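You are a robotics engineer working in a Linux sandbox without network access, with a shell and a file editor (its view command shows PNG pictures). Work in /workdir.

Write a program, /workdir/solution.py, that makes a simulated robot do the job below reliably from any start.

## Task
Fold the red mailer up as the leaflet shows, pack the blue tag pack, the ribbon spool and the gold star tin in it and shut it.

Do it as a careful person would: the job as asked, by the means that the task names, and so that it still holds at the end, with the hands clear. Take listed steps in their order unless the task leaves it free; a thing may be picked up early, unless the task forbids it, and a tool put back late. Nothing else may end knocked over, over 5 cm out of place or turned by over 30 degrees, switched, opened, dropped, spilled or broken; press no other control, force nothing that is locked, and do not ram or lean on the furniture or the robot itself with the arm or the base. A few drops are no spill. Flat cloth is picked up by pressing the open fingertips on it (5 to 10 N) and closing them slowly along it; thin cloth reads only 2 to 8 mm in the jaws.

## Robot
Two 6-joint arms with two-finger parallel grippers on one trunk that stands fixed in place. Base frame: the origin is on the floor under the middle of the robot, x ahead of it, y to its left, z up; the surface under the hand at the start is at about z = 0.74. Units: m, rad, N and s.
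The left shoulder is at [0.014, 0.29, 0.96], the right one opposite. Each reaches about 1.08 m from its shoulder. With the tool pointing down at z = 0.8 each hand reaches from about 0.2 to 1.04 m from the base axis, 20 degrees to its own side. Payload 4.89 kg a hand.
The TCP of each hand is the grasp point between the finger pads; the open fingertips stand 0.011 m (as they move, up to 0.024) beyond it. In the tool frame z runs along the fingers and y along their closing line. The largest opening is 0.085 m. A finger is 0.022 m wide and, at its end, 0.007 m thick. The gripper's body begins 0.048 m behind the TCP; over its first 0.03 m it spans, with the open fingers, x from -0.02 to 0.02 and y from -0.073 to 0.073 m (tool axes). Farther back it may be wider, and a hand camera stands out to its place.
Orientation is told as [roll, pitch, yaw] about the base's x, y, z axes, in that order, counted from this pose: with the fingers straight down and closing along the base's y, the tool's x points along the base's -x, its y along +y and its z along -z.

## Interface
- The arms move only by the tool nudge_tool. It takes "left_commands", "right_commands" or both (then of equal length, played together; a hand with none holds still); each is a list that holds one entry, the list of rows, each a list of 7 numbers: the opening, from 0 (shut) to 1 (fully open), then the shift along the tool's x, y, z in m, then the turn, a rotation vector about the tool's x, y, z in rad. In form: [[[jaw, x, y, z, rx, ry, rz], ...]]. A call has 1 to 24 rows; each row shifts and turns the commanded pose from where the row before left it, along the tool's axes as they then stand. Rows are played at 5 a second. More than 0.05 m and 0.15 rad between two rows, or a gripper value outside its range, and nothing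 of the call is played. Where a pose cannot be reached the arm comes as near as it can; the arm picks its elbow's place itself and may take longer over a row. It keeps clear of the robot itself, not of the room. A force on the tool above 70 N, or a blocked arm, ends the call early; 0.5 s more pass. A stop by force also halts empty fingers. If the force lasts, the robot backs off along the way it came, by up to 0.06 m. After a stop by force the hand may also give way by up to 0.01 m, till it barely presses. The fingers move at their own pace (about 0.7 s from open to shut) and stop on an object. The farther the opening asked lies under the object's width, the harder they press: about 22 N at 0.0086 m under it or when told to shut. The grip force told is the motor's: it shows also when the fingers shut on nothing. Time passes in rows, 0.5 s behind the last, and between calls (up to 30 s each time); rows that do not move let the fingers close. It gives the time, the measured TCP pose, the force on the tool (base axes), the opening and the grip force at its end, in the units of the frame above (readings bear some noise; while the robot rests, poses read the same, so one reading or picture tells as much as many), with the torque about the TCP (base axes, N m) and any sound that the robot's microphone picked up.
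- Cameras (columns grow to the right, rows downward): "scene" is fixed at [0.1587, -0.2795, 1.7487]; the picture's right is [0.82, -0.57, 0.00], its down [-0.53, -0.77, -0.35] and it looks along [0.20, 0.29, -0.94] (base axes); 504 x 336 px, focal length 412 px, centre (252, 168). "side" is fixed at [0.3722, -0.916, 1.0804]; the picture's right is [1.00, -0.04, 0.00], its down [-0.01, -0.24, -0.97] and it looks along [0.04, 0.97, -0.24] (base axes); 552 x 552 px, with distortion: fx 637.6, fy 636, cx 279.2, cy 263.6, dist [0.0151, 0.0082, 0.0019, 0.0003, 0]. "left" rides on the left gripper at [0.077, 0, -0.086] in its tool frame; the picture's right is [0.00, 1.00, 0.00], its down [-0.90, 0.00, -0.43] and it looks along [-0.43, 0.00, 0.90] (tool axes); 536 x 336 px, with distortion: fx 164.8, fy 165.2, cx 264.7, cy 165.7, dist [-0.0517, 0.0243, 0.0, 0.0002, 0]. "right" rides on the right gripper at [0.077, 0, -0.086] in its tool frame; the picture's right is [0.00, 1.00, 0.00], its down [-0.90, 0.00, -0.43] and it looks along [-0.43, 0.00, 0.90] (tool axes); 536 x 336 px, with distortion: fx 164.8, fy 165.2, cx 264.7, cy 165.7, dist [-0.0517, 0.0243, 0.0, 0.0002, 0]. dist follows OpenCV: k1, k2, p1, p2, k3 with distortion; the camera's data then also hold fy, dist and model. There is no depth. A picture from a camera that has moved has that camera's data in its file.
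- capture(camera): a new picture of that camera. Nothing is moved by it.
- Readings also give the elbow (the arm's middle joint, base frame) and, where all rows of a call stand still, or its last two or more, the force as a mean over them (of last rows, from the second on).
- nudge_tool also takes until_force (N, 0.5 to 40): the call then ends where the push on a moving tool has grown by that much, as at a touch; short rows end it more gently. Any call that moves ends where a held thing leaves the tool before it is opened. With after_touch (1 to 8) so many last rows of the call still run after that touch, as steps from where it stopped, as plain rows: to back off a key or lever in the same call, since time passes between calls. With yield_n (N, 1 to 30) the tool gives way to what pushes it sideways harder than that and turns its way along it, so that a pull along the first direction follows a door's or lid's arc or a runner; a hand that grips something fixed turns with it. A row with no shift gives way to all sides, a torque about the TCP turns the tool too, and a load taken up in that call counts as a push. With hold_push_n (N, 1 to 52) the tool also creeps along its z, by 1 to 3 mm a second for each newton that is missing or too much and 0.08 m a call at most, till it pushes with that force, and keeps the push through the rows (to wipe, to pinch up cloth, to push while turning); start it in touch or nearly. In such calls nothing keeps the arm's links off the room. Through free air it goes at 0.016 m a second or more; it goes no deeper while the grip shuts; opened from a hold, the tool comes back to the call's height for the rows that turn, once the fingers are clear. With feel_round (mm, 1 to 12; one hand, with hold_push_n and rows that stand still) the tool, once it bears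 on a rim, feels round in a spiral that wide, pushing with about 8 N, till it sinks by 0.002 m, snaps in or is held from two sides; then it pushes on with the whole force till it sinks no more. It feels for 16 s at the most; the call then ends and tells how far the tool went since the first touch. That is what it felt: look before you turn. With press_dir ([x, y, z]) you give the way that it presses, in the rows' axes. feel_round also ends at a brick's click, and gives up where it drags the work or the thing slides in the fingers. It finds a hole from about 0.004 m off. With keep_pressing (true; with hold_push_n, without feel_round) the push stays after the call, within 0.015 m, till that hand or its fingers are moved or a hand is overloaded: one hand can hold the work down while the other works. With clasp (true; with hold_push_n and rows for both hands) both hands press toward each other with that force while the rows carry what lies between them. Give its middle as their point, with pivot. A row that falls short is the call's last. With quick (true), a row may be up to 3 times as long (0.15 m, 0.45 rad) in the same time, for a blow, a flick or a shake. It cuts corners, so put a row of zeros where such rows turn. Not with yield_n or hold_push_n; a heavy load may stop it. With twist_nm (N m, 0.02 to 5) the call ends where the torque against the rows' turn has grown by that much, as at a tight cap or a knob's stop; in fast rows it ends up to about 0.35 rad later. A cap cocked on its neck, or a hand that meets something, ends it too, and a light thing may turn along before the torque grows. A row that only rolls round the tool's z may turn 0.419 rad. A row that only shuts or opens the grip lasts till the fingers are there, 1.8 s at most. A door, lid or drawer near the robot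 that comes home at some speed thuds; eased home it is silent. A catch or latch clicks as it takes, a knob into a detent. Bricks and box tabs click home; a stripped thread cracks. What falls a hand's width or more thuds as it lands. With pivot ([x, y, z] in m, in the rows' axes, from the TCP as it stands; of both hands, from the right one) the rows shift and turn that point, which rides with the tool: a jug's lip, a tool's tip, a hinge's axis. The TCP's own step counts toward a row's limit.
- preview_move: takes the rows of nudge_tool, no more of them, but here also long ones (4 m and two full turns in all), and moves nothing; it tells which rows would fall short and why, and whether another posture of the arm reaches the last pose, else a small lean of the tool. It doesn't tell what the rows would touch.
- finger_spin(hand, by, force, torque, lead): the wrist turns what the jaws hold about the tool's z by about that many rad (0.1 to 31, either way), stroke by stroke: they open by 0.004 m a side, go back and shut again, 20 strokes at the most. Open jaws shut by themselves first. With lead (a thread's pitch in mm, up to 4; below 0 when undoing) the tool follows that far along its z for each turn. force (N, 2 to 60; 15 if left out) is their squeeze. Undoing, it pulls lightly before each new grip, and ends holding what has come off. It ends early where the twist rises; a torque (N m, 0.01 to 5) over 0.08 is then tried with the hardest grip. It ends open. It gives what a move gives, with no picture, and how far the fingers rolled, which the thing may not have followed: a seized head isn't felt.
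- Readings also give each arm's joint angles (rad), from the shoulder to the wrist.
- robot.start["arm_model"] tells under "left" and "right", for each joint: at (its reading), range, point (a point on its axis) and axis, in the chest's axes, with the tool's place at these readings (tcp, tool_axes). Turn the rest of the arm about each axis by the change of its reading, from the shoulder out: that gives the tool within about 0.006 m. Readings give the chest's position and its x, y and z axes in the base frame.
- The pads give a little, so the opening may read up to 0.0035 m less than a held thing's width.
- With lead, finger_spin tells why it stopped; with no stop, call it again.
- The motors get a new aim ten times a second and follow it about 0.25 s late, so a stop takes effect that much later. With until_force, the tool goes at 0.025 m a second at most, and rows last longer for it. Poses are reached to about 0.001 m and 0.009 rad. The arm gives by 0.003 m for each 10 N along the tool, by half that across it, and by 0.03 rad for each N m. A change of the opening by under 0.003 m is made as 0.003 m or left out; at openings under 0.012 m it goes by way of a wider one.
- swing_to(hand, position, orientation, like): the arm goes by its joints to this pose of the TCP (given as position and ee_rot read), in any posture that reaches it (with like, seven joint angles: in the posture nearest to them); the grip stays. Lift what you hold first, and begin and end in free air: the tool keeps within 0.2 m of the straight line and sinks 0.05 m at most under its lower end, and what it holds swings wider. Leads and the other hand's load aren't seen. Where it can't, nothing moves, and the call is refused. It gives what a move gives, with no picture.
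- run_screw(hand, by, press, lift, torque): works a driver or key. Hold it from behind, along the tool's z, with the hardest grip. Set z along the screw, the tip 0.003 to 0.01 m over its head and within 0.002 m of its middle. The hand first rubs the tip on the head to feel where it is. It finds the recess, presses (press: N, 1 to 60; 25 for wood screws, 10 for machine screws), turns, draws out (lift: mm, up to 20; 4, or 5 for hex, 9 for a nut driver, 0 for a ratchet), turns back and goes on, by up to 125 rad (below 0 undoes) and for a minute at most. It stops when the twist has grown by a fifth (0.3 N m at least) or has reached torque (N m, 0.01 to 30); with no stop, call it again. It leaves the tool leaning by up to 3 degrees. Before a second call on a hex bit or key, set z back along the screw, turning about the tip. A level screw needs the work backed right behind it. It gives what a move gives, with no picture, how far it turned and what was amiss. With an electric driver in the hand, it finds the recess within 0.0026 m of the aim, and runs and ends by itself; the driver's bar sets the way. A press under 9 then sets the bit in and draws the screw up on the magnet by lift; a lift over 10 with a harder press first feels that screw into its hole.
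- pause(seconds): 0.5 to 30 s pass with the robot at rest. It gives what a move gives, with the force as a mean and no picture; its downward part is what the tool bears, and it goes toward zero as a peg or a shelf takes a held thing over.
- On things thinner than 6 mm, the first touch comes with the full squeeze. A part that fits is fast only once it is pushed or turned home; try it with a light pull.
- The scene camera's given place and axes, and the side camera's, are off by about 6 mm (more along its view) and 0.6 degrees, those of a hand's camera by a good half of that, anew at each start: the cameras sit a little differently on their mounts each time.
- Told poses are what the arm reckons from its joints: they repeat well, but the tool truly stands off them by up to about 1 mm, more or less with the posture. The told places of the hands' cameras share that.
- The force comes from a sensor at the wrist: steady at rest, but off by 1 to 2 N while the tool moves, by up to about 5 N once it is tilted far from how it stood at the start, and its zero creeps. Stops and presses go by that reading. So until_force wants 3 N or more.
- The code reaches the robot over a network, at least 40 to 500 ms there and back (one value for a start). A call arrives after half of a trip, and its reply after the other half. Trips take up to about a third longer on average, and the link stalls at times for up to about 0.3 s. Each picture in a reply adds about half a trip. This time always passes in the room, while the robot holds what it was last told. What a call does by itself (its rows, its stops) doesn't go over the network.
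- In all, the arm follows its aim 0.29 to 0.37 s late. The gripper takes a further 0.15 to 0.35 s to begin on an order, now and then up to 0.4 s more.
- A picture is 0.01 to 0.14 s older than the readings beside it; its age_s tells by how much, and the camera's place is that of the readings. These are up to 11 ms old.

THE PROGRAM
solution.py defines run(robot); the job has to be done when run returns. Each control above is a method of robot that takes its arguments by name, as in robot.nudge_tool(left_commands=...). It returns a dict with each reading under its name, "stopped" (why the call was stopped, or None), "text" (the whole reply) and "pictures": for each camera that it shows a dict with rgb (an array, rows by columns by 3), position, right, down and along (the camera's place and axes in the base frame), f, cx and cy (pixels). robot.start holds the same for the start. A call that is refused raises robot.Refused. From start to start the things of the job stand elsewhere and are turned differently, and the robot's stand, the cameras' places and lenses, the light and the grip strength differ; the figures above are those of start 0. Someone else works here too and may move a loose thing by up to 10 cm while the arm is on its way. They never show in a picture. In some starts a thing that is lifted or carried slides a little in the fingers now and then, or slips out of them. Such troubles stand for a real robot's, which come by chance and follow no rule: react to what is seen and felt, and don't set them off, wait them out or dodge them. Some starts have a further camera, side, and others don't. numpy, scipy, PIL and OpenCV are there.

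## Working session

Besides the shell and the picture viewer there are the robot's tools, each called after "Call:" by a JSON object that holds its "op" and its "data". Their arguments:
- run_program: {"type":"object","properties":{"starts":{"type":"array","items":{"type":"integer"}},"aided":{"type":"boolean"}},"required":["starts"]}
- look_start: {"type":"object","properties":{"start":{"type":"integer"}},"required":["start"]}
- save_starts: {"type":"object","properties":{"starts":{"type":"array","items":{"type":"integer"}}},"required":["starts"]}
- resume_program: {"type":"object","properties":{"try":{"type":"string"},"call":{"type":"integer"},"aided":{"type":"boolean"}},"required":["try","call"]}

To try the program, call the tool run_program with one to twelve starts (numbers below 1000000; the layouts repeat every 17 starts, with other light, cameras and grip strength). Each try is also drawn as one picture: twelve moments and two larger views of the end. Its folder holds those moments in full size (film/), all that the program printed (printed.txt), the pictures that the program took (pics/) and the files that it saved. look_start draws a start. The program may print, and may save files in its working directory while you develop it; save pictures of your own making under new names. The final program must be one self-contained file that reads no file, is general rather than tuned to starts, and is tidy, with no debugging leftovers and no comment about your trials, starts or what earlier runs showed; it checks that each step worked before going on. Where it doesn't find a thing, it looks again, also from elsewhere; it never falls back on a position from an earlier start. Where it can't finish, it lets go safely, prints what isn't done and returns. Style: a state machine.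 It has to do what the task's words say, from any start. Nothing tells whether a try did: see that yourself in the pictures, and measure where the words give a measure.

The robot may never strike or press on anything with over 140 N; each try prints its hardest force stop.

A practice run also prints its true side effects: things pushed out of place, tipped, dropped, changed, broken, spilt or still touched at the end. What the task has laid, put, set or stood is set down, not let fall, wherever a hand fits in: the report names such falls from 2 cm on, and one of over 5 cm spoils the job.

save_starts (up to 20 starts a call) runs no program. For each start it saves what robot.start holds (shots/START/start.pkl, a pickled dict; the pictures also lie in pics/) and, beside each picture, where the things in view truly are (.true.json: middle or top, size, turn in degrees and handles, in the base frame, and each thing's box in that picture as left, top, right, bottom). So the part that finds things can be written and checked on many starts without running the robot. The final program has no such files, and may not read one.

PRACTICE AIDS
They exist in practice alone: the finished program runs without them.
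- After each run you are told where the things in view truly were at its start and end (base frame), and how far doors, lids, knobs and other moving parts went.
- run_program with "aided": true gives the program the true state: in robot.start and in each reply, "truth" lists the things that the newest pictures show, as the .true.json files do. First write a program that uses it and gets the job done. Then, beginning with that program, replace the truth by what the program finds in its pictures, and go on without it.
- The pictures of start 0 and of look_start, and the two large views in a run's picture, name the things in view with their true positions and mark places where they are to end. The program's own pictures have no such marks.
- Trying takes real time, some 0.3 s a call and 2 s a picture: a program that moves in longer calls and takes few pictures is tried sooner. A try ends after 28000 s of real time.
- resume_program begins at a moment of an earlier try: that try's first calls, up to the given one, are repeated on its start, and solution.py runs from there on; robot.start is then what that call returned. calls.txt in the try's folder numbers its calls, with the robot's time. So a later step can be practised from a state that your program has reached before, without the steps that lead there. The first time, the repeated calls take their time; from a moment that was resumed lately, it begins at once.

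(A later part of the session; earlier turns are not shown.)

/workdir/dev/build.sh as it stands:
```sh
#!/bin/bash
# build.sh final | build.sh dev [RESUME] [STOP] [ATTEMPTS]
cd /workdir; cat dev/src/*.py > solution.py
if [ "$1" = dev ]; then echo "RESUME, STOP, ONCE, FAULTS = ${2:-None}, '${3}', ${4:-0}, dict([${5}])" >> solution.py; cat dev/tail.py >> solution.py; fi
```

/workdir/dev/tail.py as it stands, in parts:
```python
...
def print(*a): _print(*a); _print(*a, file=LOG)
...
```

Call:
{"op": "run_program", "data": {"starts": [310,311,312,313,314,315,316,322]}}

```text
start 310: the program ran to its end; ended at 646 s after 345 calls; force stops 0; side effects: none; picture: runs/070_start310/film.png
truly, at the start (base frame, m): red mailer middle [0.321, 0.151, 0.741], turned -104.0 degrees; blue tag pack middle [0.463, -0.163, 0.756], turned -75.0 degrees; red mailer inside top [0.325, 0.15, 0.743], turned -104.0 degrees; ribbon spool middle [0.289, -0.21, 0.756], turned -75.0 degrees; gold star tin middle [0.376, -0.187, 0.756], turned -75.0 degrees; red mailer left lid wing middle [0.536, 0.209, 0.741], turned to 0.0 degrees (shut 90.0, open 0.0); red mailer tuck flap middle [0.599, 0.08, 0.741], turned to -0.0 degrees (shut 90.0, open 0.0); red mailer lid middle [0.509, 0.103, 0.741], turned to -0.0 degrees (shut 90.0, open 0.0); mailer leaflet middle [0.833, 0.243, 0.873], turned -79.0 degrees; red mailer left back ear middle [0.444, 0.241, 0.741], turned to 0.0 degrees (shut 90.0, open 0.0); red mailer back wall middle [0.416, 0.127, 0.741], turned to -0.0 degrees (shut 90.0, open 0.0); red mailer right lid wing middle [0.482, -0.003, 0.741], turned to 0.0 degrees (shut 90.0, open 0.0); red mailer left outer wall middle [0.353, 0.277, 0.741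], turned to 0.0 degrees (shut 90.0, open 0.0); red mailer left wall top middle [0.363, 0.316, 0.741], turned to 0.0 degrees (shut 90.0, open 0.0); red mailer right back ear middle [0.385, 0.013, 0.741], turned to 0.0 degrees (shut 90.0, open 0.0); red mailer left inner wall middle [0.373, 0.354, 0.741], turned to 0.0 degrees (shut 90.0, open 0.0)
truly, at the end (base frame, m): red mailer middle [0.561, 0.185, 0.741], turned -83.0 degrees; blue tag pack middle [0.56, 0.232, 0.751], turned 7.0 degrees; red mailer inside top [0.565, 0.185, 0.743], turned -83.0 degrees; ribbon spool middle [0.592, 0.169, 0.751], turned -15.0 degrees; gold star tin middle [0.538, 0.163, 0.751], turned -75.0 degrees; red mailer left wall top middle [0.551, 0.274, 0.814], turned to 92.4 degrees (shut 90.0, open 0.0); red mailer right wall top middle [0.571, 0.095, 0.814], turned to 92.1 degrees (shut 90.0, open 0.0); red mailer left front ear middle [0.517, 0.271, 0.777], turned to 89.5 degrees (shut 90.0, open 0.0); red mailer right front ear middle [0.537, 0.091, 0.777], turned to 89.5 degrees (shut 90.0, open 0.0); red mailer left outer wall middle [0.55, 0.278, 0.778], turned to 89.6 degrees (shut 90.0, open 0.0); red mailer right outer wall middle [0.572, 0.092, 0.778], turned to 89.6 degrees (shut 90.0, open 0.0); red mailer left lid wing middle [0.553, 0.263, 0.785], turned to 97.6 degrees (shut 90.0, open 0.0); red mailer right lid wing middle [0.571, 0.106, 0.785], turned to 95.8 degrees (shut 90.0, open 0.0); red mailer left inner wall middle [0.551, 0.271, 0.778], turned to 87.0 degrees (shut 90.0, open 0.0); red mailer right inner wall middle [0.571, 0.099, 0.778], turned to 87.4 degrees (shut 90.0, open 0.0); red mailer left back ear middle [0.584, 0.278, 0.776], turned to 89.6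 degrees (shut 90.0, open 0.0)
truly, parts that move: red mailer left lid wing turns from 90 (shut) to 0 (open) degrees: 0 at the start, 0 to 167.6 on the way, 97.6 at the end; red mailer tuck flap turns from 90 (shut) to 0 (open) degrees: -0 at the start, -5.9 to 113 on the way, 88.5 at the end; red mailer lid turns from 90 (shut) to 0 (open) degrees: -0 at the start, -3.3 to 91.2 on the way, 91.2 at the end; red mailer left back ear turns from 90 (shut) to 0 (open) degrees: 0 at the start, -74.4 to 154.1 on the way, 89.6 at the end; red mailer back wall turns from 90 (shut) to 0 (open) degrees: -0 at the start, -0 to 161.3 on the way, 91 at the end; red mailer right lid wing turns from 90 (shut) to 0 (open) degrees: 0 at the start, 0 to 165.5 on the way, 95.8 at the end; red mailer left outer wall turns from 90 (shut) to 0 (open) degrees: 0 at the start, 0 to 90.4 on the way, 89.6 at the end; red mailer left wall top turns from 90 (shut) to 0 (open) degrees: 0 at the start, -4 to 94.7 on the way, 92.4 at the end
search
survey
raise lid
set wall back wall
raise front
set wall front wall
fold ears right
fold ears left
raise side left
roll side left
raise side right
roll side right
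pack blue tag pack
make room
make room
pack ribbon spool
pack gold star tin
fold wing left
fold wing right
bend flap
shut lid
inspect
The mailer is folded, packed and shut.

start 311: the program ran to its end; ended at 661 s after 362 calls; force stops 0; side effects: none; picture: runs/070_start311/film.png
truly, at the start (base frame, m): red mailer middle [0.429, 0.119, 0.741], turned -87.0 degrees; blue tag pack middle [0.589, -0.278, 0.756], turned -93.0 degrees; red mailer inside top [0.433, 0.119, 0.743], turned -87.0 degrees; ribbon spool middle [0.409, -0.27, 0.756], turned -93.0 degrees; gold star tin middle [0.499, -0.274, 0.756], turned -93.0 degrees; goods board middle [0.499, -0.274, 0.744], turned -93.0 degrees; red mailer back wall middle [0.527, 0.123, 0.741], turned to -0.0 degrees (shut 90.0, open 0.0); red mailer lid middle [0.623, 0.127, 0.741], turned to -0.0 degrees (shut 90.0, open 0.0); red mailer right back ear middle [0.531, 0.005, 0.741], turned to 0.0 degrees (shut 90.0, open 0.0); red mailer right lid wing middle [0.628, 0.018, 0.741], turned to 0.0 degrees (shut 90.0, open 0.0); red mailer left back ear middle [0.52, 0.24, 0.741], turned to 0.0 degrees (shut 90.0, open 0.0); red mailer left lid wing middle [0.618, 0.237, 0.741], turned to 0.0 degrees (shut 90.0, open 0.0); red mailer right outer wall middle [0.435, -0.011, 0.741], turned to 0.0 degrees (shut 90.0, open 0.0); red mailer tuck flap middle [0.716, 0.132, 0.741], turned to -0.0 degrees (shut 90.0, open 0.0); red mailer left outer wall middle [0.423, 0.248, 0.741], turned to 0.0 degrees (shut 90.0, open 0.0); red mailer right wall top middle [0.436, -0.051, 0.741], turned to 0.0 degrees (shut 90.0, open 0.0)
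truly, at the end (base frame, m): red mailer middle [0.623, 0.096, 0.741], turned -88.0 degrees; blue tag pack middle [0.626, 0.144, 0.751], turned -177.0 degrees; red mailer inside top [0.627, 0.096, 0.743], turned -88.0 degrees; ribbon spool middle [0.652, 0.079, 0.751], turned -93.0 degrees; gold star tin middle [0.6, 0.077, 0.751], turned -93.0 degrees; red mailer left wall top middle [0.62, 0.186, 0.814], turned to 92.5 degrees (shut 90.0, open 0.0); red mailer right wall top middle [0.626, 0.006, 0.814], turned to 92.1 degrees (shut 90.0, open 0.0); red mailer left front ear middle [0.585, 0.185, 0.777], turned to 89.5 degrees (shut 90.0, open 0.0); red mailer right front ear middle [0.592, 0.005, 0.777], turned to 89.5 degrees (shut 90.0, open 0.0); red mailer left outer wall middle [0.619, 0.19, 0.778], turned to 89.6 degrees (shut 90.0, open 0.0); red mailer right outer wall middle [0.627, 0.003, 0.778], turned to 89.6 degrees (shut 90.0, open 0.0); red mailer left lid wing middle [0.621, 0.175, 0.785], turned to 97.2 degrees (shut 90.0, open 0.0); red mailer right lid wing middle [0.627, 0.017, 0.785], turned to 96.6 degrees (shut 90.0, open 0.0); red mailer left inner wall middle [0.62, 0.182, 0.778], turned to 86.9 degrees (shut 90.0, open 0.0); red mailer right inner wall middle [0.626, 0.01, 0.778], turned to 87.3 degrees (shut 90.0, open 0.0); red mailer left back ear middle [0.653, 0.187, 0.776], turned to 89.6 degrees (shut 90.0, open 0.0)
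truly, parts that move: red mailer back wall turns from 90 (shut) to 0 (open) degrees: -0 at the start, -0 to 161.3 on the way, 91 at the end; red mailer lid turns from 90 (shut) to 0 (open) degrees: -0 at the start, -3.3 to 91.2 on the way, 91.2 at the end; red mailer right back ear turns from 90 (shut) to 0 (open) degrees: 0 at the start, -74.1 to 153 on the way, 89.6 at the end; red mailer right lid wing turns from 90 (shut) to 0 (open) degrees: 0 at the start, 0 to 166.2 on the way, 96.6 at the end; red mailer left back ear turns from 90 (shut) to 0 (open) degrees: 0 at the start, -74.1 to 151.8 on the way, 89.6 at the end; red mailer left lid wing turns from 90 (shut) to 0 (open) degrees: 0 at the start, 0 to 166.9 on the way, 97.2 at the end; red mailer right outer wall turns from 90 (shut) to 0 (open) degrees: 0 at the start, -0.3 to 90.5 on the way, 89.6 at the end; red mailer tuck flap turns from 90 (shut) to 0 (open) degrees: -0 at the start, -6.2 to 112.5 on the way, 88.5 at the end
search
survey
raise lid
set wall back wall
raise front
set wall front wall
fold ears right
fold ears left
raise side left
roll side left
raise side right
roll side right
pack blue tag pack
  setback: the blue tag pack is not in the hand
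pack blue tag pack
make room
make room
pack ribbon spool
pack gold star tin
fold wing left
fold wing right
bend flap
shut lid
inspect
The mailer is folded, packed and shut.

start 312: the program ran to its end; ended at 661 s after 339 calls; force stops 0; side effects: none; picture: runs/070_start312/film.png
truly, at the start (base frame, m): red mailer middle [0.422, 0.112, 0.741], turned -95.0 degrees; blue tag pack middle [0.45, -0.395, 0.756], turned -161.0 degrees; red mailer inside top [0.426, 0.111, 0.743], turned -95.0 degrees; ribbon spool middle [0.39, -0.225, 0.756], turned -161.0 degrees; gold star tin middle [0.42, -0.31, 0.756], turned -161.0 degrees; red mailer lid middle [0.615, 0.094, 0.741], turned to -0.0 degrees (shut 90.0, open 0.0); red mailer tuck flap middle [0.708, 0.086, 0.741], turned to -0.0 degrees (shut 90.0, open 0.0); red mailer right lid wing middle [0.606, -0.015, 0.741], turned to 0.0 degrees (shut 90.0, open 0.0); red mailer back wall middle [0.519, 0.103, 0.741], turned to -0.0 degrees (shut 90.0, open 0.0); red mailer left lid wing middle [0.625, 0.203, 0.741], turned to 0.0 degrees (shut 90.0, open 0.0); red mailer right back ear middle [0.508, -0.014, 0.741], turned to 0.0 degrees (shut 90.0, open 0.0); red mailer left back ear middle [0.528, 0.22, 0.741], turned to 0.0 degrees (shut 90.0, open 0.0); mailer leaflet middle [0.952, 0.065, 0.873], turned -85.0 degrees; red mailer right outer wall middle [0.41, -0.018, 0.741], turned to 0.0 degrees (shut 90.0, open 0.0); red mailer right wall top middle [0.407, -0.058, 0.741], turned to 0.0 degrees (shut 90.0, open 0.0); goods board middle [0.42, -0.31, 0.744], turned -161.0 degrees
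truly, at the end (base frame, m): red mailer middle [0.623, 0.085, 0.741], turned -88.0 degrees; blue tag pack middle [0.626, 0.133, 0.751], turned -176.0 degrees; red mailer inside top [0.627, 0.085, 0.743], turned -88.0 degrees; ribbon spool middle [0.653, 0.069, 0.751], turned -160.0 degrees; gold star tin middle [0.599, 0.067, 0.751], turned -166.0 degrees; red mailer right wall top middle [0.627, -0.005, 0.814], turned to 92.0 degrees (shut 90.0, open 0.0); red mailer left wall top middle [0.62, 0.175, 0.814], turned to 92.5 degrees (shut 90.0, open 0.0); red mailer right front ear middle [0.593, -0.006, 0.777], turned to 89.6 degrees (shut 90.0, open 0.0); red mailer left front ear middle [0.585, 0.174, 0.777], turned to 89.6 degrees (shut 90.0, open 0.0); red mailer right outer wall middle [0.627, -0.008, 0.778], turned to 89.6 degrees (shut 90.0, open 0.0); red mailer left outer wall middle [0.62, 0.179, 0.778], turned to 89.6 degrees (shut 90.0, open 0.0); red mailer right lid wing middle [0.627, 0.007, 0.785], turned to 97.8 degrees (shut 90.0, open 0.0); red mailer left lid wing middle [0.621, 0.164, 0.785], turned to 96.1 degrees (shut 90.0, open 0.0); red mailer right inner wall middle [0.627, -0.001, 0.778], turned to 87.4 degrees (shut 90.0, open 0.0); red mailer left inner wall middle [0.62, 0.171, 0.778], turned to 86.9 degrees (shut 90.0, open 0.0); red mailer right back ear middle [0.66, -0.004, 0.776], turned to 89.6 degrees (shut 90.0, open 0.0)
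truly, parts that move: red mailer lid turns from 90 (shut) to 0 (open) degrees: -0 at the start, -3.5 to 91.2 on the way, 91.2 at the end; red mailer tuck flap turns from 90 (shut) to 0 (open) degrees: -0 at the start, -6.7 to 109 on the way, 88.5 at the end; red mailer right lid wing turns from 90 (shut) to 0 (open) degrees: 0 at the start, 0 to 167.3 on the way, 97.8 at the end; red mailer back wall turns from 90 (shut) to 0 (open) degrees: -0 at the start, -0 to 161.5 on the way, 91 at the end; red mailer left lid wing turns from 90 (shut) to 0 (open) degrees: 0 at the start, 0 to 165.5 on the way, 96.1 at the end; red mailer right back ear turns from 90 (shut) to 0 (open) degrees: 0 at the start, -75 to 152.6 on the way, 89.6 at the end; red mailer left back ear turns from 90 (shut) to 0 (open) degrees: 0 at the start, -75 to 150.4 on the way, 89.6 at the end; red mailer right outer wall turns from 90 (shut) to 0 (open) degrees: 0 at the start, -0.2 to 90.4 on the way, 89.6 at the end
search
survey
raise lid
set wall back wall
raise front
set wall front wall
fold ears right
fold ears left
raise side left
roll side left
raise side right
roll side right
pack blue tag pack
make room
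make room
pack ribbon spool
pack gold star tin
fold wing left
fold wing right
bend flap
shut lid
inspect
The mailer is folded, packed and shut.

start 313: the program ran to its end; ended at 678 s after 338 calls; force stops 0; side effects: none; picture: runs/070_start313/film.png
truly, at the start (base frame, m): red mailer middle [0.394, 0.166, 0.741], turned -89.0 degrees; blue tag pack middle [0.52, -0.183, 0.756], turned -85.0 degrees; red mailer inside top [0.398, 0.166, 0.743], turned -89.0 degrees; ribbon spool middle [0.341, -0.2, 0.756], turned -85.0 degrees; gold star tin middle [0.43, -0.191, 0.756], turned -85.0 degrees; red mailer left lid wing middle [0.588, 0.278, 0.741], turned to 0.0 degrees (shut 90.0, open 0.0); red mailer left back ear middle [0.49, 0.285, 0.741], turned to 0.0 degrees (shut 90.0, open 0.0); red mailer lid middle [0.589, 0.169, 0.741], turned to -0.0 degrees (shut 90.0, open 0.0); red mailer tuck flap middle [0.682, 0.17, 0.741], turned to -0.0 degrees (shut 90.0, open 0.0); red mailer back wall middle [0.493, 0.168, 0.741], turned to -0.0 degrees (shut 90.0, open 0.0); red mailer left outer wall middle [0.393, 0.296, 0.741], turned to 0.0 degrees (shut 90.0, open 0.0); goods board middle [0.43, -0.191, 0.744], turned -85.0 degrees; red mailer left wall top middle [0.392, 0.336, 0.741], turned to 0.0 degrees (shut 90.0, open 0.0); red mailer left inner wall middle [0.392, 0.375, 0.741], turned to 0.0 degrees (shut 90.0, open 0.0); red mailer right lid wing middle [0.59, 0.059, 0.741], turned to 0.0 degrees (shut 90.0, open 0.0); mailer leaflet middle [0.909, 0.187, 0.873], turned -91.0 degrees
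truly, at the end (base frame, m): red mailer middle [0.612, 0.172, 0.741], turned -89.0 degrees; blue tag pack middle [0.618, 0.22, 0.751], turned 1.0 degrees; red mailer inside top [0.616, 0.172, 0.743], turned -89.0 degrees; ribbon spool middle [0.642, 0.155, 0.751], turned -85.0 degrees; gold star tin middle [0.588, 0.154, 0.751], turned -84.0 degrees; red mailer right wall top middle [0.614, 0.082, 0.814], turned to 92.0 degrees (shut 90.0, open 0.0); red mailer left wall top middle [0.61, 0.263, 0.814], turned to 92.5 degrees (shut 90.0, open 0.0); red mailer left front ear middle [0.576, 0.262, 0.777], turned to 89.6 degrees (shut 90.0, open 0.0); red mailer right front ear middle [0.58, 0.082, 0.777], turned to 89.5 degrees (shut 90.0, open 0.0); red mailer right outer wall middle [0.614, 0.079, 0.778], turned to 89.6 degrees (shut 90.0, open 0.0); red mailer left outer wall middle [0.61, 0.266, 0.778], turned to 89.6 degrees (shut 90.0, open 0.0); red mailer right lid wing middle [0.615, 0.094, 0.785], turned to 96.5 degrees (shut 90.0, open 0.0); red mailer left lid wing middle [0.612, 0.251, 0.785], turned to 96.8 degrees (shut 90.0, open 0.0); red mailer right inner wall middle [0.614, 0.086, 0.778], turned to 87.4 degrees (shut 90.0, open 0.0); red mailer left inner wall middle [0.61, 0.259, 0.778], turned to 86.9 degrees (shut 90.0, open 0.0); red mailer right back ear middle [0.647, 0.083, 0.776], turned to 89.6 degrees (shut 90.0, open 0.0)
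truly, parts that move: red mailer left lid wing turns from 90 (shut) to 0 (open) degrees: 0 at the start, 0 to 166.3 on the way, 96.8 at the end; red mailer left back ear turns from 90 (shut) to 0 (open) degrees: 0 at the start, -74.5 to 151.8 on the way, 89.6 at the end; red mailer lid turns from 90 (shut) to 0 (open) degrees: -0 at the start, -3.6 to 91.2 on the way, 91.2 at the end; red mailer tuck flap turns from 90 (shut) to 0 (open) degrees: -0 at the start, -6.8 to 106.9 on the way, 88.5 at the end; red mailer back wall turns from 90 (shut) to 0 (open) degrees: -0 at the start, -0 to 161.3 on the way, 91 at the end; red mailer left outer wall turns from 90 (shut) to 0 (open) degrees: 0 at the start, 0 to 90.4 on the way, 89.6 at the end; red mailer left wall top turns from 90 (shut) to 0 (open) degrees: 0 at the start, -3.6 to 94.8 on the way, 92.5 at the end; red mailer left inner wall turns from 90 (shut) to 0 (open) degrees: 0 at the start, 0 to 128.2 on the way, 86.9 at the end
search
survey
raise lid
set wall back wall
raise front
set wall front wall
fold ears right
fold ears left
raise side left
roll side left
raise side right
roll side right
pack blue tag pack
make room
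make room
pack ribbon spool
pack gold star tin
fold wing left
fold wing right
bend flap
shut lid
inspect
The mailer is folded, packed and shut.

start 314: the program ran to its end; ended at 698 s after 339 calls; force stops 0; side effects: none; picture: runs/070_start314/film.png
truly, at the start (base frame, m): red mailer middle [0.459, 0.168, 0.741], turned -73.0 degrees; blue tag pack middle [0.6, -0.246, 0.756], turned -91.0 degrees; red mailer inside top [0.463, 0.169, 0.743], turned -73.0 degrees; ribbon spool middle [0.42, -0.244, 0.756], turned -91.0 degrees; gold star tin middle [0.51, -0.245, 0.756], turned -91.0 degrees; red mailer back wall middle [0.553, 0.196, 0.741], turned to -0.0 degrees (shut 90.0, open 0.0); goods board middle [0.51, -0.245, 0.744], turned -91.0 degrees; red mailer lid middle [0.645, 0.225, 0.741], turned to -0.0 degrees (shut 90.0, open 0.0); red mailer left back ear middle [0.517, 0.308, 0.741], turned to 0.0 degrees (shut 90.0, open 0.0); red mailer left lid wing middle [0.613, 0.329, 0.741], turned to 0.0 degrees (shut 90.0, open 0.0); red mailer right back ear middle [0.586, 0.084, 0.741], turned to 0.0 degrees (shut 90.0, open 0.0); red mailer right lid wing middle [0.677, 0.12, 0.741], turned to 0.0 degrees (shut 90.0, open 0.0); red mailer left outer wall middle [0.421, 0.292, 0.741], turned to 0.0 degrees (shut 90.0, open 0.0); red mailer right outer wall middle [0.497, 0.043, 0.741], turned to 0.0 degrees (shut 90.0, open 0.0); red mailer tuck flap middle [0.734, 0.252, 0.741], turned to -0.0 degrees (shut 90.0, open 0.0); red mailer left wall top middle [0.409, 0.33, 0.741], turned to 0.0 degrees (shut 90.0, open 0.0)
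truly, at the end (base frame, m): red mailer middle [0.623, 0.143, 0.741], turned -89.0 degrees; blue tag pack middle [0.627, 0.19, 0.751], turned -179.0 degrees; red mailer inside top [0.627, 0.144, 0.743], turned -89.0 degrees; ribbon spool middle [0.653, 0.125, 0.751], turned -91.0 degrees; gold star tin middle [0.599, 0.124, 0.751], turned -91.0 degrees; red mailer left wall top middle [0.621, 0.234, 0.814], turned to 92.7 degrees (shut 90.0, open 0.0); red mailer right wall top middle [0.624, 0.053, 0.814], turned to 92.2 degrees (shut 90.0, open 0.0); red mailer left front ear middle [0.587, 0.233, 0.777], turned to 89.6 degrees (shut 90.0, open 0.0); red mailer right front ear middle [0.59, 0.053, 0.777], turned to 89.5 degrees (shut 90.0, open 0.0); red mailer left outer wall middle [0.621, 0.237, 0.778], turned to 89.6 degrees (shut 90.0, open 0.0); red mailer right outer wall middle [0.624, 0.05, 0.778], turned to 89.6 degrees (shut 90.0, open 0.0); red mailer left lid wing middle [0.623, 0.222, 0.785], turned to 97.2 degrees (shut 90.0, open 0.0); red mailer right lid wing middle [0.625, 0.064, 0.785], turned to 94.4 degrees (shut 90.0, open 0.0); red mailer left inner wall middle [0.622, 0.23, 0.778], turned to 86.7 degrees (shut 90.0, open 0.0); red mailer right inner wall middle [0.624, 0.057, 0.778], turned to 87.3 degrees (shut 90.0, open 0.0); red mailer left back ear middle [0.655, 0.234, 0.776], turned to 89.6 degrees (shut 90.0, open 0.0)
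truly, parts that move: red mailer back wall turns from 90 (shut) to 0 (open) degrees: -0 at the start, -0 to 161.2 on the way, 91 at the end; red mailer lid turns from 90 (shut) to 0 (open) degrees: -0 at the start, -3.6 to 91.2 on the way, 91.2 at the end; red mailer left back ear turns from 90 (shut) to 0 (open) degrees: 0 at the start, -73.9 to 152.6 on the way, 89.6 at the end; red mailer left lid wing turns from 90 (shut) to 0 (open) degrees: 0 at the start, 0 to 166 on the way, 97.2 at the end; red mailer right back ear turns from 90 (shut) to 0 (open) degrees: 0 at the start, -73.9 to 151.3 on the way, 89.6 at the end; red mailer right lid wing turns from 90 (shut) to 0 (open) degrees: 0 at the start, 0 to 161.4 on the way, 94.4 at the end; red mailer left outer wall turns from 90 (shut) to 0 (open) degrees: 0 at the start, 0 to 90.4 on the way, 89.6 at the end; red mailer right outer wall turns from 90 (shut) to 0 (open) degrees: 0 at the start, 0 to 90.4 on the way, 89.6 at the end
search
survey
raise lid
set wall back wall
raise front
set wall front wall
fold ears right
fold ears left
raise side left
roll side left
raise side right
roll side right
pack blue tag pack
make room
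make room
pack ribbon spool
pack gold star tin
fold wing left
fold wing right
bend flap
shut lid
inspect
The mailer is folded, packed and shut.

start 315: the program ran to its end; ended at 691 s after 339 calls; force stops 0; side effects: none; picture: runs/070_start315/film.png
truly, at the start (base frame, m): red mailer middle [0.441, 0.099, 0.741], turned -81.0 degrees; blue tag pack middle [0.577, -0.21, 0.756], turned -80.0 degrees; red mailer inside top [0.445, 0.1, 0.743], turned -81.0 degrees; ribbon spool middle [0.399, -0.24, 0.756], turned -80.0 degrees; gold star tin middle [0.488, -0.225, 0.756], turned -80.0 degrees; red mailer back wall middle [0.538, 0.115, 0.741], turned to -0.0 degrees (shut 90.0, open 0.0); red mailer lid middle [0.633, 0.131, 0.741], turned to -0.0 degrees (shut 90.0, open 0.0); red mailer right back ear middle [0.556, -0.001, 0.741], turned to 0.0 degrees (shut 90.0, open 0.0); red mailer left back ear middle [0.518, 0.231, 0.741], turned to 0.0 degrees (shut 90.0, open 0.0); red mailer right lid wing middle [0.651, 0.023, 0.741], turned to 0.0 degrees (shut 90.0, open 0.0); red mailer left lid wing middle [0.616, 0.239, 0.741], turned to 0.0 degrees (shut 90.0, open 0.0); goods board middle [0.488, -0.225, 0.744], turned -80.0 degrees; red mailer right outer wall middle [0.463, -0.029, 0.741], turned to 0.0 degrees (shut 90.0, open 0.0); red mailer left outer wall middle [0.42, 0.227, 0.741], turned to 0.0 degrees (shut 90.0, open 0.0); red mailer tuck flap middle [0.725, 0.146, 0.741], turned to -0.0 degrees (shut 90.0, open 0.0); red mailer right wall top middle [0.469, -0.068, 0.741], turned to 0.0 degrees (shut 90.0, open 0.0)
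truly, at the end (base frame, m): red mailer middle [0.59, 0.156, 0.741], turned -84.0 degrees; blue tag pack middle [0.588, 0.203, 0.751], turned 7.0 degrees; red mailer inside top [0.594, 0.156, 0.743], turned -84.0 degrees; ribbon spool middle [0.621, 0.14, 0.751], turned -80.0 degrees; gold star tin middle [0.567, 0.135, 0.751], turned -80.0 degrees; red mailer left wall top middle [0.581, 0.246, 0.814], turned to 92.5 degrees (shut 90.0, open 0.0); red mailer right wall top middle [0.6, 0.066, 0.814], turned to 92.2 degrees (shut 90.0, open 0.0); red mailer left front ear middle [0.547, 0.242, 0.777], turned to 89.5 degrees (shut 90.0, open 0.0); red mailer right front ear middle [0.566, 0.063, 0.777], turned to 89.5 degrees (shut 90.0, open 0.0); red mailer left outer wall middle [0.581, 0.249, 0.778], turned to 89.6 degrees (shut 90.0, open 0.0); red mailer right outer wall middle [0.6, 0.063, 0.778], turned to 89.6 degrees (shut 90.0, open 0.0); red mailer right lid wing middle [0.6, 0.077, 0.785], turned to 96.2 degrees (shut 90.0, open 0.0); red mailer left lid wing middle [0.584, 0.234, 0.785], turned to 97.4 degrees (shut 90.0, open 0.0); red mailer left inner wall middle [0.582, 0.242, 0.778], turned to 87.0 degrees (shut 90.0, open 0.0); red mailer right inner wall middle [0.599, 0.07, 0.778], turned to 87.3 degrees (shut 90.0, open 0.0); red mailer left back ear middle [0.614, 0.249, 0.776], turned to 89.6 degrees (shut 90.0, open 0.0)
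truly, parts that move: red mailer back wall turns from 90 (shut) to 0 (open) degrees: -0 at the start, -0 to 161.6 on the way, 91 at the end; red mailer lid turns from 90 (shut) to 0 (open) degrees: -0 at the start, -2.9 to 91.2 on the way, 91.2 at the end; red mailer right back ear turns from 90 (shut) to 0 (open) degrees: 0 at the start, -75.2 to 152.7 on the way, 89.6 at the end; red mailer left back ear turns from 90 (shut) to 0 (open) degrees: 0 at the start, -75.2 to 152.4 on the way, 89.6 at the end; red mailer right lid wing turns from 90 (shut) to 0 (open) degrees: 0 at the start, 0 to 165.2 on the way, 96.2 at the end; red mailer left lid wing turns from 90 (shut) to 0 (open) degrees: 0 at the start, 0 to 166.8 on the way, 97.4 at the end; red mailer right outer wall turns from 90 (shut) to 0 (open) degrees: 0 at the start, -0.1 to 90.4 on the way, 89.6 at the end; red mailer left outer wall turns from 90 (shut) to 0 (open) degrees: 0 at the start, 0 to 90.4 on the way, 89.6 at the end
search
survey
raise lid
set wall back wall
raise front
set wall front wall
fold ears right
fold ears left
raise side left
roll side left
raise side right
roll side right
pack blue tag pack
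make room
make room
pack ribbon spool
pack gold star tin
fold wing left
fold wing right
bend flap
shut lid
inspect
The mailer is folded, packed and shut.

start 316: the program ran to its end; ended at 654 s after 345 calls; force stops 0; side effects: none; picture: runs/070_start316/film.png
truly, at the start (base frame, m): red mailer middle [0.367, 0.063, 0.741], turned -120.0 degrees; blue tag pack middle [0.516, -0.263, 0.756], turned -76.0 degrees; red mailer inside top [0.371, 0.061, 0.743], turned -120.0 degrees; ribbon spool middle [0.342, -0.306, 0.756], turned -76.0 degrees; gold star tin middle [0.429, -0.284, 0.756], turned -76.0 degrees; red mailer left lid wing middle [0.59, 0.062, 0.741], turned to 0.0 degrees (shut 90.0, open 0.0); goods board middle [0.429, -0.284, 0.744], turned -76.0 degrees; red mailer lid middle [0.536, -0.033, 0.741], turned to -0.0 degrees (shut 90.0, open 0.0); red mailer left back ear middle [0.509, 0.118, 0.741], turned to 0.0 degrees (shut 90.0, open 0.0); red mailer back wall middle [0.452, 0.015, 0.741], turned to -0.0 degrees (shut 90.0, open 0.0); red mailer tuck flap middle [0.617, -0.078, 0.741], turned to -0.0 degrees (shut 90.0, open 0.0); red mailer left outer wall middle [0.431, 0.176, 0.741], turned to 0.0 degrees (shut 90.0, open 0.0); red mailer right lid wing middle [0.482, -0.128, 0.741], turned to 0.0 degrees (shut 90.0, open 0.0); red mailer left wall top middle [0.451, 0.211, 0.741], turned to 0.0 degrees (shut 90.0, open 0.0); red mailer right back ear middle [0.393, -0.087, 0.741], turned to 0.0 degrees (shut 90.0, open 0.0); red mailer left inner wall middle [0.47, 0.245, 0.741], turned to 0.0 degrees (shut 90.0, open 0.0)
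truly, at the end (base frame, m): red mailer middle [0.613, 0.093, 0.741], turned -87.0 degrees; blue tag pack middle [0.615, 0.141, 0.751], turned 5.0 degrees; red mailer inside top [0.617, 0.094, 0.743], turned -87.0 degrees; ribbon spool middle [0.644, 0.078, 0.751], turned -15.0 degrees; gold star tin middle [0.59, 0.075, 0.751], turned -76.0 degrees; red mailer right wall top middle [0.618, 0.003, 0.814], turned to 91.8 degrees (shut 90.0, open 0.0); red mailer left wall top middle [0.609, 0.184, 0.814], turned to 92.8 degrees (shut 90.0, open 0.0); red mailer right front ear middle [0.584, 0.002, 0.777], turned to 89.5 degrees (shut 90.0, open 0.0); red mailer left front ear middle [0.575, 0.182, 0.777], turned to 89.5 degrees (shut 90.0, open 0.0); red mailer right outer wall middle [0.618, 0.0, 0.778], turned to 89.6 degrees (shut 90.0, open 0.0); red mailer left outer wall middle [0.609, 0.187, 0.778], turned to 89.6 degrees (shut 90.0, open 0.0); red mailer right lid wing middle [0.619, 0.015, 0.785], turned to 97.1 degrees (shut 90.0, open 0.0); red mailer left lid wing middle [0.611, 0.172, 0.785], turned to 97.3 degrees (shut 90.0, open 0.0); red mailer right inner wall middle [0.618, 0.007, 0.778], turned to 87.6 degrees (shut 90.0, open 0.0); red mailer left inner wall middle [0.609, 0.18, 0.778], turned to 86.7 degrees (shut 90.0, open 0.0); red mailer right back ear middle [0.651, 0.005, 0.776], turned to 89.6 degrees (shut 90.0, open 0.0)
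truly, parts that move: red mailer left lid wing turns from 90 (shut) to 0 (open) degrees: 0 at the start, 0 to 167.1 on the way, 97.3 at the end; red mailer lid turns from 90 (shut) to 0 (open) degrees: -0 at the start, -3.2 to 91.2 on the way, 91.2 at the end; red mailer left back ear turns from 90 (shut) to 0 (open) degrees: 0 at the start, -74.2 to 150.4 on the way, 89.6 at the end; red mailer back wall turns from 90 (shut) to 0 (open) degrees: -0 at the start, -0 to 161.3 on the way, 91 at the end; red mailer tuck flap turns from 90 (shut) to 0 (open) degrees: -0 at the start, -7.2 to 114.4 on the way, 88.5 at the end; red mailer left outer wall turns from 90 (shut) to 0 (open) degrees: 0 at the start, 0 to 90.4 on the way, 89.6 at the end; red mailer right lid wing turns from 90 (shut) to 0 (open) degrees: 0 at the start, 0 to 167.3 on the way, 97.1 at the end; red mailer left wall top turns from 90 (shut) to 0 (open) degrees: 0 at the start, -3.9 to 94.9 on the way, 92.8 at the end
search
survey
raise lid
set wall back wall
raise front
set wall front wall
fold ears right
fold ears left
raise side left
roll side left
raise side right
roll side right
pack blue tag pack
make room
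make room
pack ribbon spool
pack gold star tin
fold wing left
fold wing right
bend flap
shut lid
inspect
The mailer is folded, packed and shut.

start 322: the program ran to its end; ended at 743 s after 373 calls; force stops 0; side effects: none; picture: runs/070_start322/film.png
truly, at the start (base frame, m): red mailer middle [0.699, 0.136, 0.741], turned -129.0 degrees; blue tag pack middle [0.542, -0.188, 0.756], turned -148.0 degrees; red mailer inside top [0.702, 0.134, 0.743], turned -129.0 degrees; ribbon spool middle [0.446, -0.036, 0.756], turned -148.0 degrees; gold star tin middle [0.494, -0.112, 0.756], turned -148.0 degrees; red mailer left front ear middle [0.698, 0.288, 0.741], turned to -0.0 degrees (shut 90.0, open 0.0); red mailer left wall top middle [0.806, 0.268, 0.741], turned to 0.0 degrees (shut 90.0, open 0.0); red mailer left inner wall middle [0.83, 0.299, 0.741], turned to 0.0 degrees (shut 90.0, open 0.0); red mailer left outer wall middle [0.781, 0.237, 0.741], turned to 0.0 degrees (shut 90.0, open 0.0); red mailer front wall middle [0.623, 0.198, 0.741], turned to 0.0 degrees (shut 90.0, open 0.0); goods board middle [0.494, -0.112, 0.744], turned -148.0 degrees; red mailer left back ear middle [0.848, 0.167, 0.741], turned to 0.0 degrees (shut 90.0, open 0.0); red mailer right inner wall middle [0.567, -0.026, 0.741], turned to 0.0 degrees (shut 90.0, open 0.0); red mailer back wall middle [0.775, 0.074, 0.741], turned to -0.0 degrees (shut 90.0, open 0.0); red mailer right wall top middle [0.592, 0.004, 0.741], turned to 0.0 degrees (shut 90.0, open 0.0); red mailer right front ear middle [0.55, 0.106, 0.741], turned to -0.0 degrees (shut 90.0, open 0.0)
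truly, at the end (base frame, m): red mailer middle [0.705, 0.084, 0.741], turned -75.0 degrees; blue tag pack middle [0.697, 0.131, 0.751], turned 16.0 degrees; red mailer inside top [0.709, 0.085, 0.743], turned -75.0 degrees; ribbon spool middle [0.737, 0.073, 0.751], turned -147.0 degrees; gold star tin middle [0.686, 0.06, 0.751], turned -147.0 degrees; red mailer right wall top middle [0.728, -0.003, 0.814], turned to 92.5 degrees (shut 90.0, open 0.0); red mailer left wall top middle [0.682, 0.171, 0.814], turned to 92.6 degrees (shut 90.0, open 0.0); red mailer right front ear middle [0.694, -0.012, 0.777], turned to 89.5 degrees (shut 90.0, open 0.0); red mailer left front ear middle [0.649, 0.163, 0.777], turned to 89.5 degrees (shut 90.0, open 0.0); red mailer right outer wall middle [0.728, -0.006, 0.778], turned to 89.6 degrees (shut 90.0, open 0.0); red mailer right lid wing middle [0.726, 0.008, 0.785], turned to 96.7 degrees (shut 90.0, open 0.0); red mailer left outer wall middle [0.681, 0.175, 0.778], turned to 89.6 degrees (shut 90.0, open 0.0); red mailer left lid wing middle [0.686, 0.16, 0.785], turned to 97.6 degrees (shut 90.0, open 0.0); red mailer right inner wall middle [0.727, 0.001, 0.778], turned to 86.9 degrees (shut 90.0, open 0.0); red mailer left inner wall middle [0.683, 0.168, 0.778], turned to 86.8 degrees (shut 90.0, open 0.0); red mailer right back ear middle [0.76, 0.005, 0.776], turned to 89.6 degrees (shut 90.0, open 0.0)
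truly, parts that move: red mailer left front ear turns from 90 (shut) to 0 (open) degrees: -0 at the start, -73.7 to 153.5 on the way, 89.5 at the end; red mailer left wall top turns from 90 (shut) to 0 (open) degrees: 0 at the start, -3.9 to 94.8 on the way, 92.6 at the end; red mailer left inner wall turns from 90 (shut) to 0 (open) degrees: 0 at the start, 0 to 127.2 on the way, 86.8 at the end; red mailer left outer wall turns from 90 (shut) to 0 (open) degrees: 0 at the start, -1.1 to 90.4 on the way, 89.6 at the end; red mailer front wall turns from 90 (shut) to 0 (open) degrees: 0 at the start, 0 to 161.3 on the way, 89.3 at the end; red mailer left back ear turns from 90 (shut) to 0 (open) degrees: 0 at the start, -73.7 to 150.8 on the way, 89.6 at the end; red mailer right inner wall turns from 90 (shut) to 0 (open) degrees: 0 at the start, 0 to 129.1 on the way, 86.9 at the end; red mailer back wall turns from 90 (shut) to 0 (open) degrees: -0 at the start, -0 to 161.2 on the way, 91 at the end
search
survey
raise lid
set wall back wall
slide
slide
raise front
set wall front wall
fold ears right
fold ears left
raise side left
roll side left
raise side right
roll side right
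pack blue tag pack
make room
make room
pack ribbon spool
pack gold star tin
fold wing left
fold wing right
bend flap
shut lid
inspect
The mailer is folded, packed and shut.
```

```bash
cd /workdir; rm -rf dev/src_070; cp -r dev/src dev/src_070; grep -B9 -A6 "setback" runs/070_start311/log.txt | grep -v "preview\|find \|fit " | cut -c1-150; for d in runs/070_*; do echo $d $(grep close_on $d/log.txt | grep -o "w[0-9.]* g[0-9.]*" | tr '\n' ','); done
```

```text
#210 pick:1505 t400 r(371.2,-46.3,32.0) w58.4 g0.1 
#211 pick:1506 t403 r(371.6,-45.9,8.5) w58.4 g0.1 TOUCH 
#212 pick:1512 t404 r(371.4,-45.7,11.4) w58.4 g0.1 
#213 close_on:1523 t407 r(371.3,-45.6,12.3) w51.7 g1.6 LEFT 
#214 close_on:1523 t408 r(371.2,-45.6,11.1) w44.7 g0.4 
#215 close_on:1523 t410 r(371.2,-45.6,11.1) w44.7 g2.4 
#216 pick:1515 t412 r(371.3,-46.3,104.0) w44.7 g2.3 
#217 set_down:1548 t417 r(-15.8,1.8,29.4) w44.1 g0.1 !heard: thud 
  setback: the blue tag pack is not in the hand
#218 put_back:1002 t418 l(-170.4,-48.4,200.0) r(-15.8,1.8,29.6) w44.1 g0.1 
#219 withdraw:1016 t420 r(-16.0,2.4,29.2) w60.1 g0.1 
#220 withdraw:1019 t421 r(-15.9,-1.5,84.0) w60.1 g0.0 
#221 park:877 t424 r(169.8,-49.1,200.4) 
pack blue tag pack
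=== ('pack', 'blue tag pack') after call 221
runs/070_start310 w44.8 g1.5,w54.0 g20.8,w49.2 g19.9,
runs/070_start311 w51.7 g1.6,w44.7 g0.4,w44.7 g2.4,w44.7 g1.5,w53.6 g17.3,w49.6 g17.0,
runs/070_start312 w44.8 g3.1,w54.0 g18.3,w50.1 g18.8,
runs/070_start313 w44.8 g0.9,w53.6 g15.0,w49.6 g17.0,
runs/070_start314 w44.9 g1.7,w54.0 g20.8,w49.9 g19.7,
runs/070_start315 w44.9 g1.3,w53.6 g18.9,w50.1 g18.8,
runs/070_start316 w44.9 g1.4,w53.9 g22.9,w49.5 g23.1,
runs/070_start322 w44.9 g1.6,w54.0 g17.0,w49.9 g19.5,
```

View /workdir/runs/070_start311/film.png

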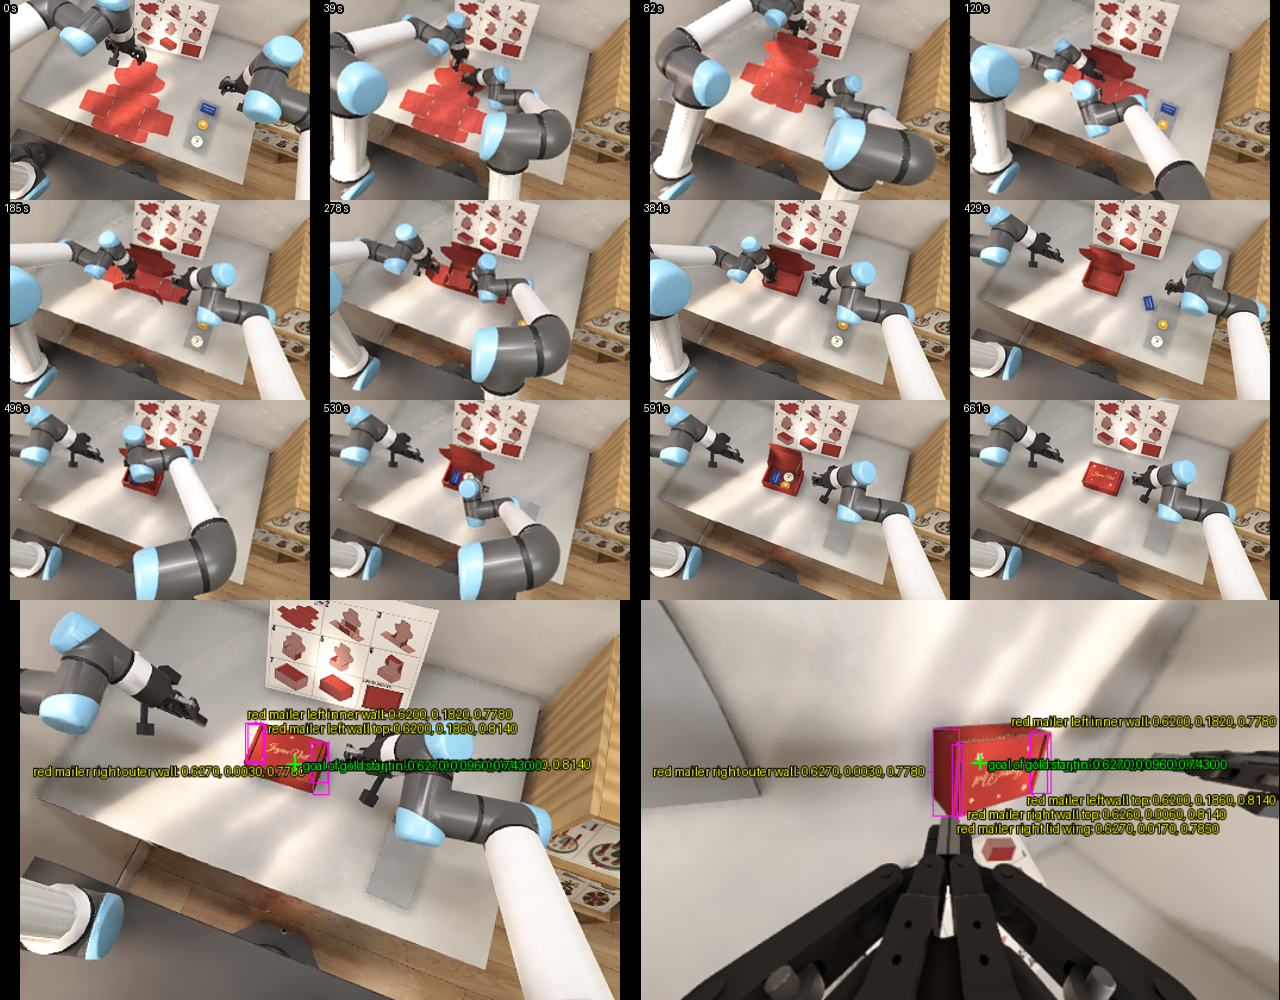

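```bash
cd /workdir && sed -n '/=== (.pack., .blue tag pack.)/,/#213/p' runs/070_start311/log.txt | head -16 | cut -c1-140; sed -n '/after call 221/,/#242/p' runs/070_start311/log.txt | grep -v "fit\|find \|preview" | cut -c1-120 | head -14; python3 - <<'EOF'
import glob,cv2,numpy as np
run='/workdir/runs/070_start311'
caps=[int(l.split()[0]) for l in open(run+'/calls.txt') if 'capture' in l]; pics=[p for p in sorted(glob.glob(run+'/pics/*.png')) if '/000_' not in p]; PIC=dict(zip(caps[::-1],pics[::-1]))
sel=[c for c in caps if 200<c<240 and 'right' in PIC[c]]
print([(c,PIC[c][-13:]) for c in sel])
a=[c for c in sel if c<210][-2:]; b=[c for c in sel if c>226][:2]
ims=[cv2.imread(PIC[c]) for c in a+b]
cv2.imwrite('/workdir/tmp/a.png',np.vstack([np.hstack(ims[:2]),np.hstack(ims[2:4])]))
EOF
```

```text
=== ('pack', 'blue tag pack') after call 197
#198 unpin:896 t385 l(-45.8,-10.1,24.7) 
#199 park:877 t389 l(-170.0,-48.9,199.7) 
   saw x=622 y=95 yaw=-88 B=90 tk=18 F=88 agree 0.93
#203 preview every row is in reach
#204 look_for:1410 t392 r(363.7,-46.6,199.5) w85.3 g0.1 
   find blue score 0.37 err [ 590. -280.] ['right', 'scene']
   find white score 0.20 err [ 410. -270.] ['right', 'scene']
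   find gold score 0.18 err [ 498. -272.] ['right', 'scene']
   fit blue err [ 588.5 -277.1    8. ] -2.5
#207 preview every row is in reach
#208 approach:1423 t398 r(371.0,-47.5,72.0) w85.3 g0.1 
   find blue score 0.21 err [ 594. -272.] ['right']
   fit blue err [ 589.1 -278.2    8. ] -2.0
#210 pick:1505 t400 r(371.2,-46.3,32.0) w58.4 g0.1 
#211 pick:1506 t403 r(371.6,-45.9,8.5) w58.4 g0.1 TOUCH 
=== ('pack', 'blue tag pack') after call 221
   saw x=622 y=95 yaw=-88 B=90 tk=18 F=88 agree 0.92
#225 find_packed:1374 t426 r(0.3,-21.6,134.2) w85.3 g0.0 
#228 look_for:1410 t429 r(373.6,-44.6,199.3) w85.3 g0.2 
#232 approach:1423 t434 r(270.8,-44.9,72.2) w85.3 g0.1 
#234 pick:1505 t436 r(270.7,-48.9,32.1) w58.0 g0.1 
#235 pick:1506 t439 r(270.3,-48.5,0.5) w58.0 g0.0 TOUCH 
#236 pick:1512 t440 r(266.4,-43.3,3.8) w58.0 g0.1 
#237 close_on:1523 t443 r(266.4,-42.6,3.5) w44.7 g1.5 
#238 pick:1515 t445 r(266.2,-42.2,103.8) w44.7 g0.8 
#239 set_down:1548 t449 r(-15.9,2.0,28.5) w44.7 g1.8 
#240 set_down:1550 t451 r(-15.4,4.8,3.5) w44.7 g1.5 TOUCH 
#241 set_down:1553 t453 r(-15.8,4.5,3.7) w50.8 g0.0 
#242 set_down:1555 t455 r(-16.0,-4.9,106.9) w50.8 g0.0 
[(202, '236_right.png'), (205, '239_right.png'), (209, '243_right.png'), (224, '259_right.png'), (226, '261_right.png'), (229, '264_right.png'), (233, '268_right.png')]
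```

View /workdir/tmp/a.png

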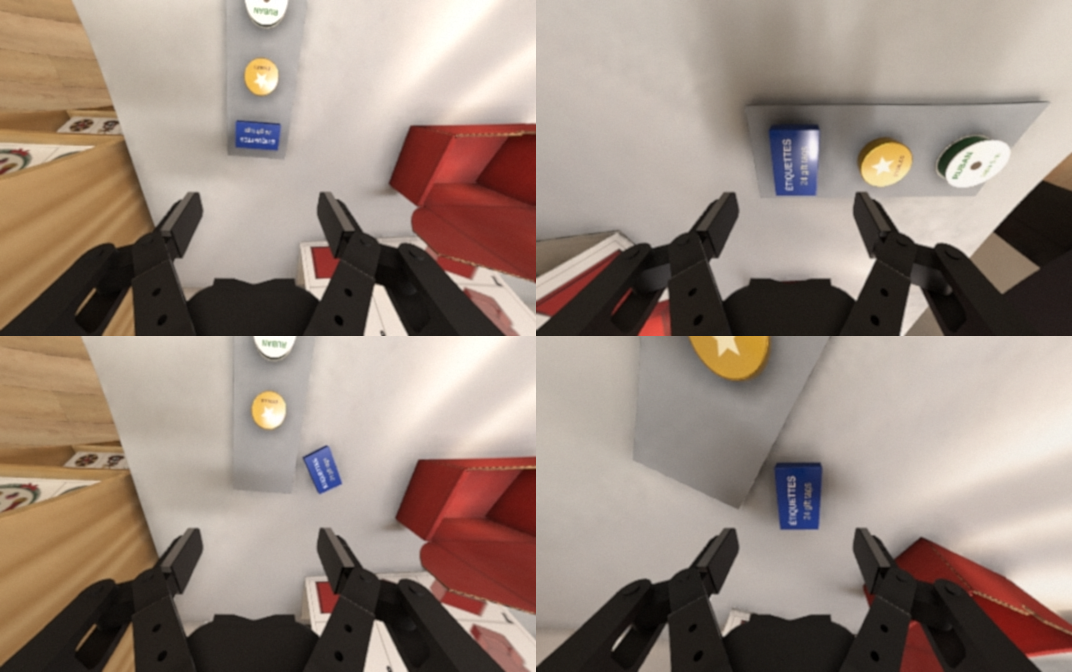

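```bash
cd /workdir && dev/build.sh final && python3 -m py_compile solution.py && wc -l solution.py && grep -n "#" solution.py | cut -c1-110; echo; grep -n -i "open(\|pickle\|truth\|trial run\|start [0-9]\|debug\|todo\|print(" solution.py | cut -c1-130; md5sum solution.py
```

```text
1645 solution.py
35:# ------------------------------------------------------------------------------ geometry
74:# ---------------------------------------------------------------------------- the mailer
164:# ----------------------------------------------------------------------------- the goods
193:# -------------------------------------------------------------------------------- seeing
548:# -------------------------------------------------------------------------------- moving
713:# --------------------------------------------------------------------------------- paths
840:# ---------------------------------------------------------------------------- basic skills
1040:# --------------------------------------------------------------------- the state machine

953:            print('  something lies beside the edge; sweeping it aside')
1039:                print(f'  the {HAND[side]} hand could not get clear: {setback}')
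1065:                print(f'Not done: "{label}" and the steps after it.')
1067:            print(label)
1071:                print(f'  setback: {setback}')
1073:        print('The mailer is folded, packed and shut.')
1363:            print(f'  the {name} has come to lie in the mailer and stays there')
dba021cf1d3b9f30fd2fdf95c5c8a6cb  solution.py
```

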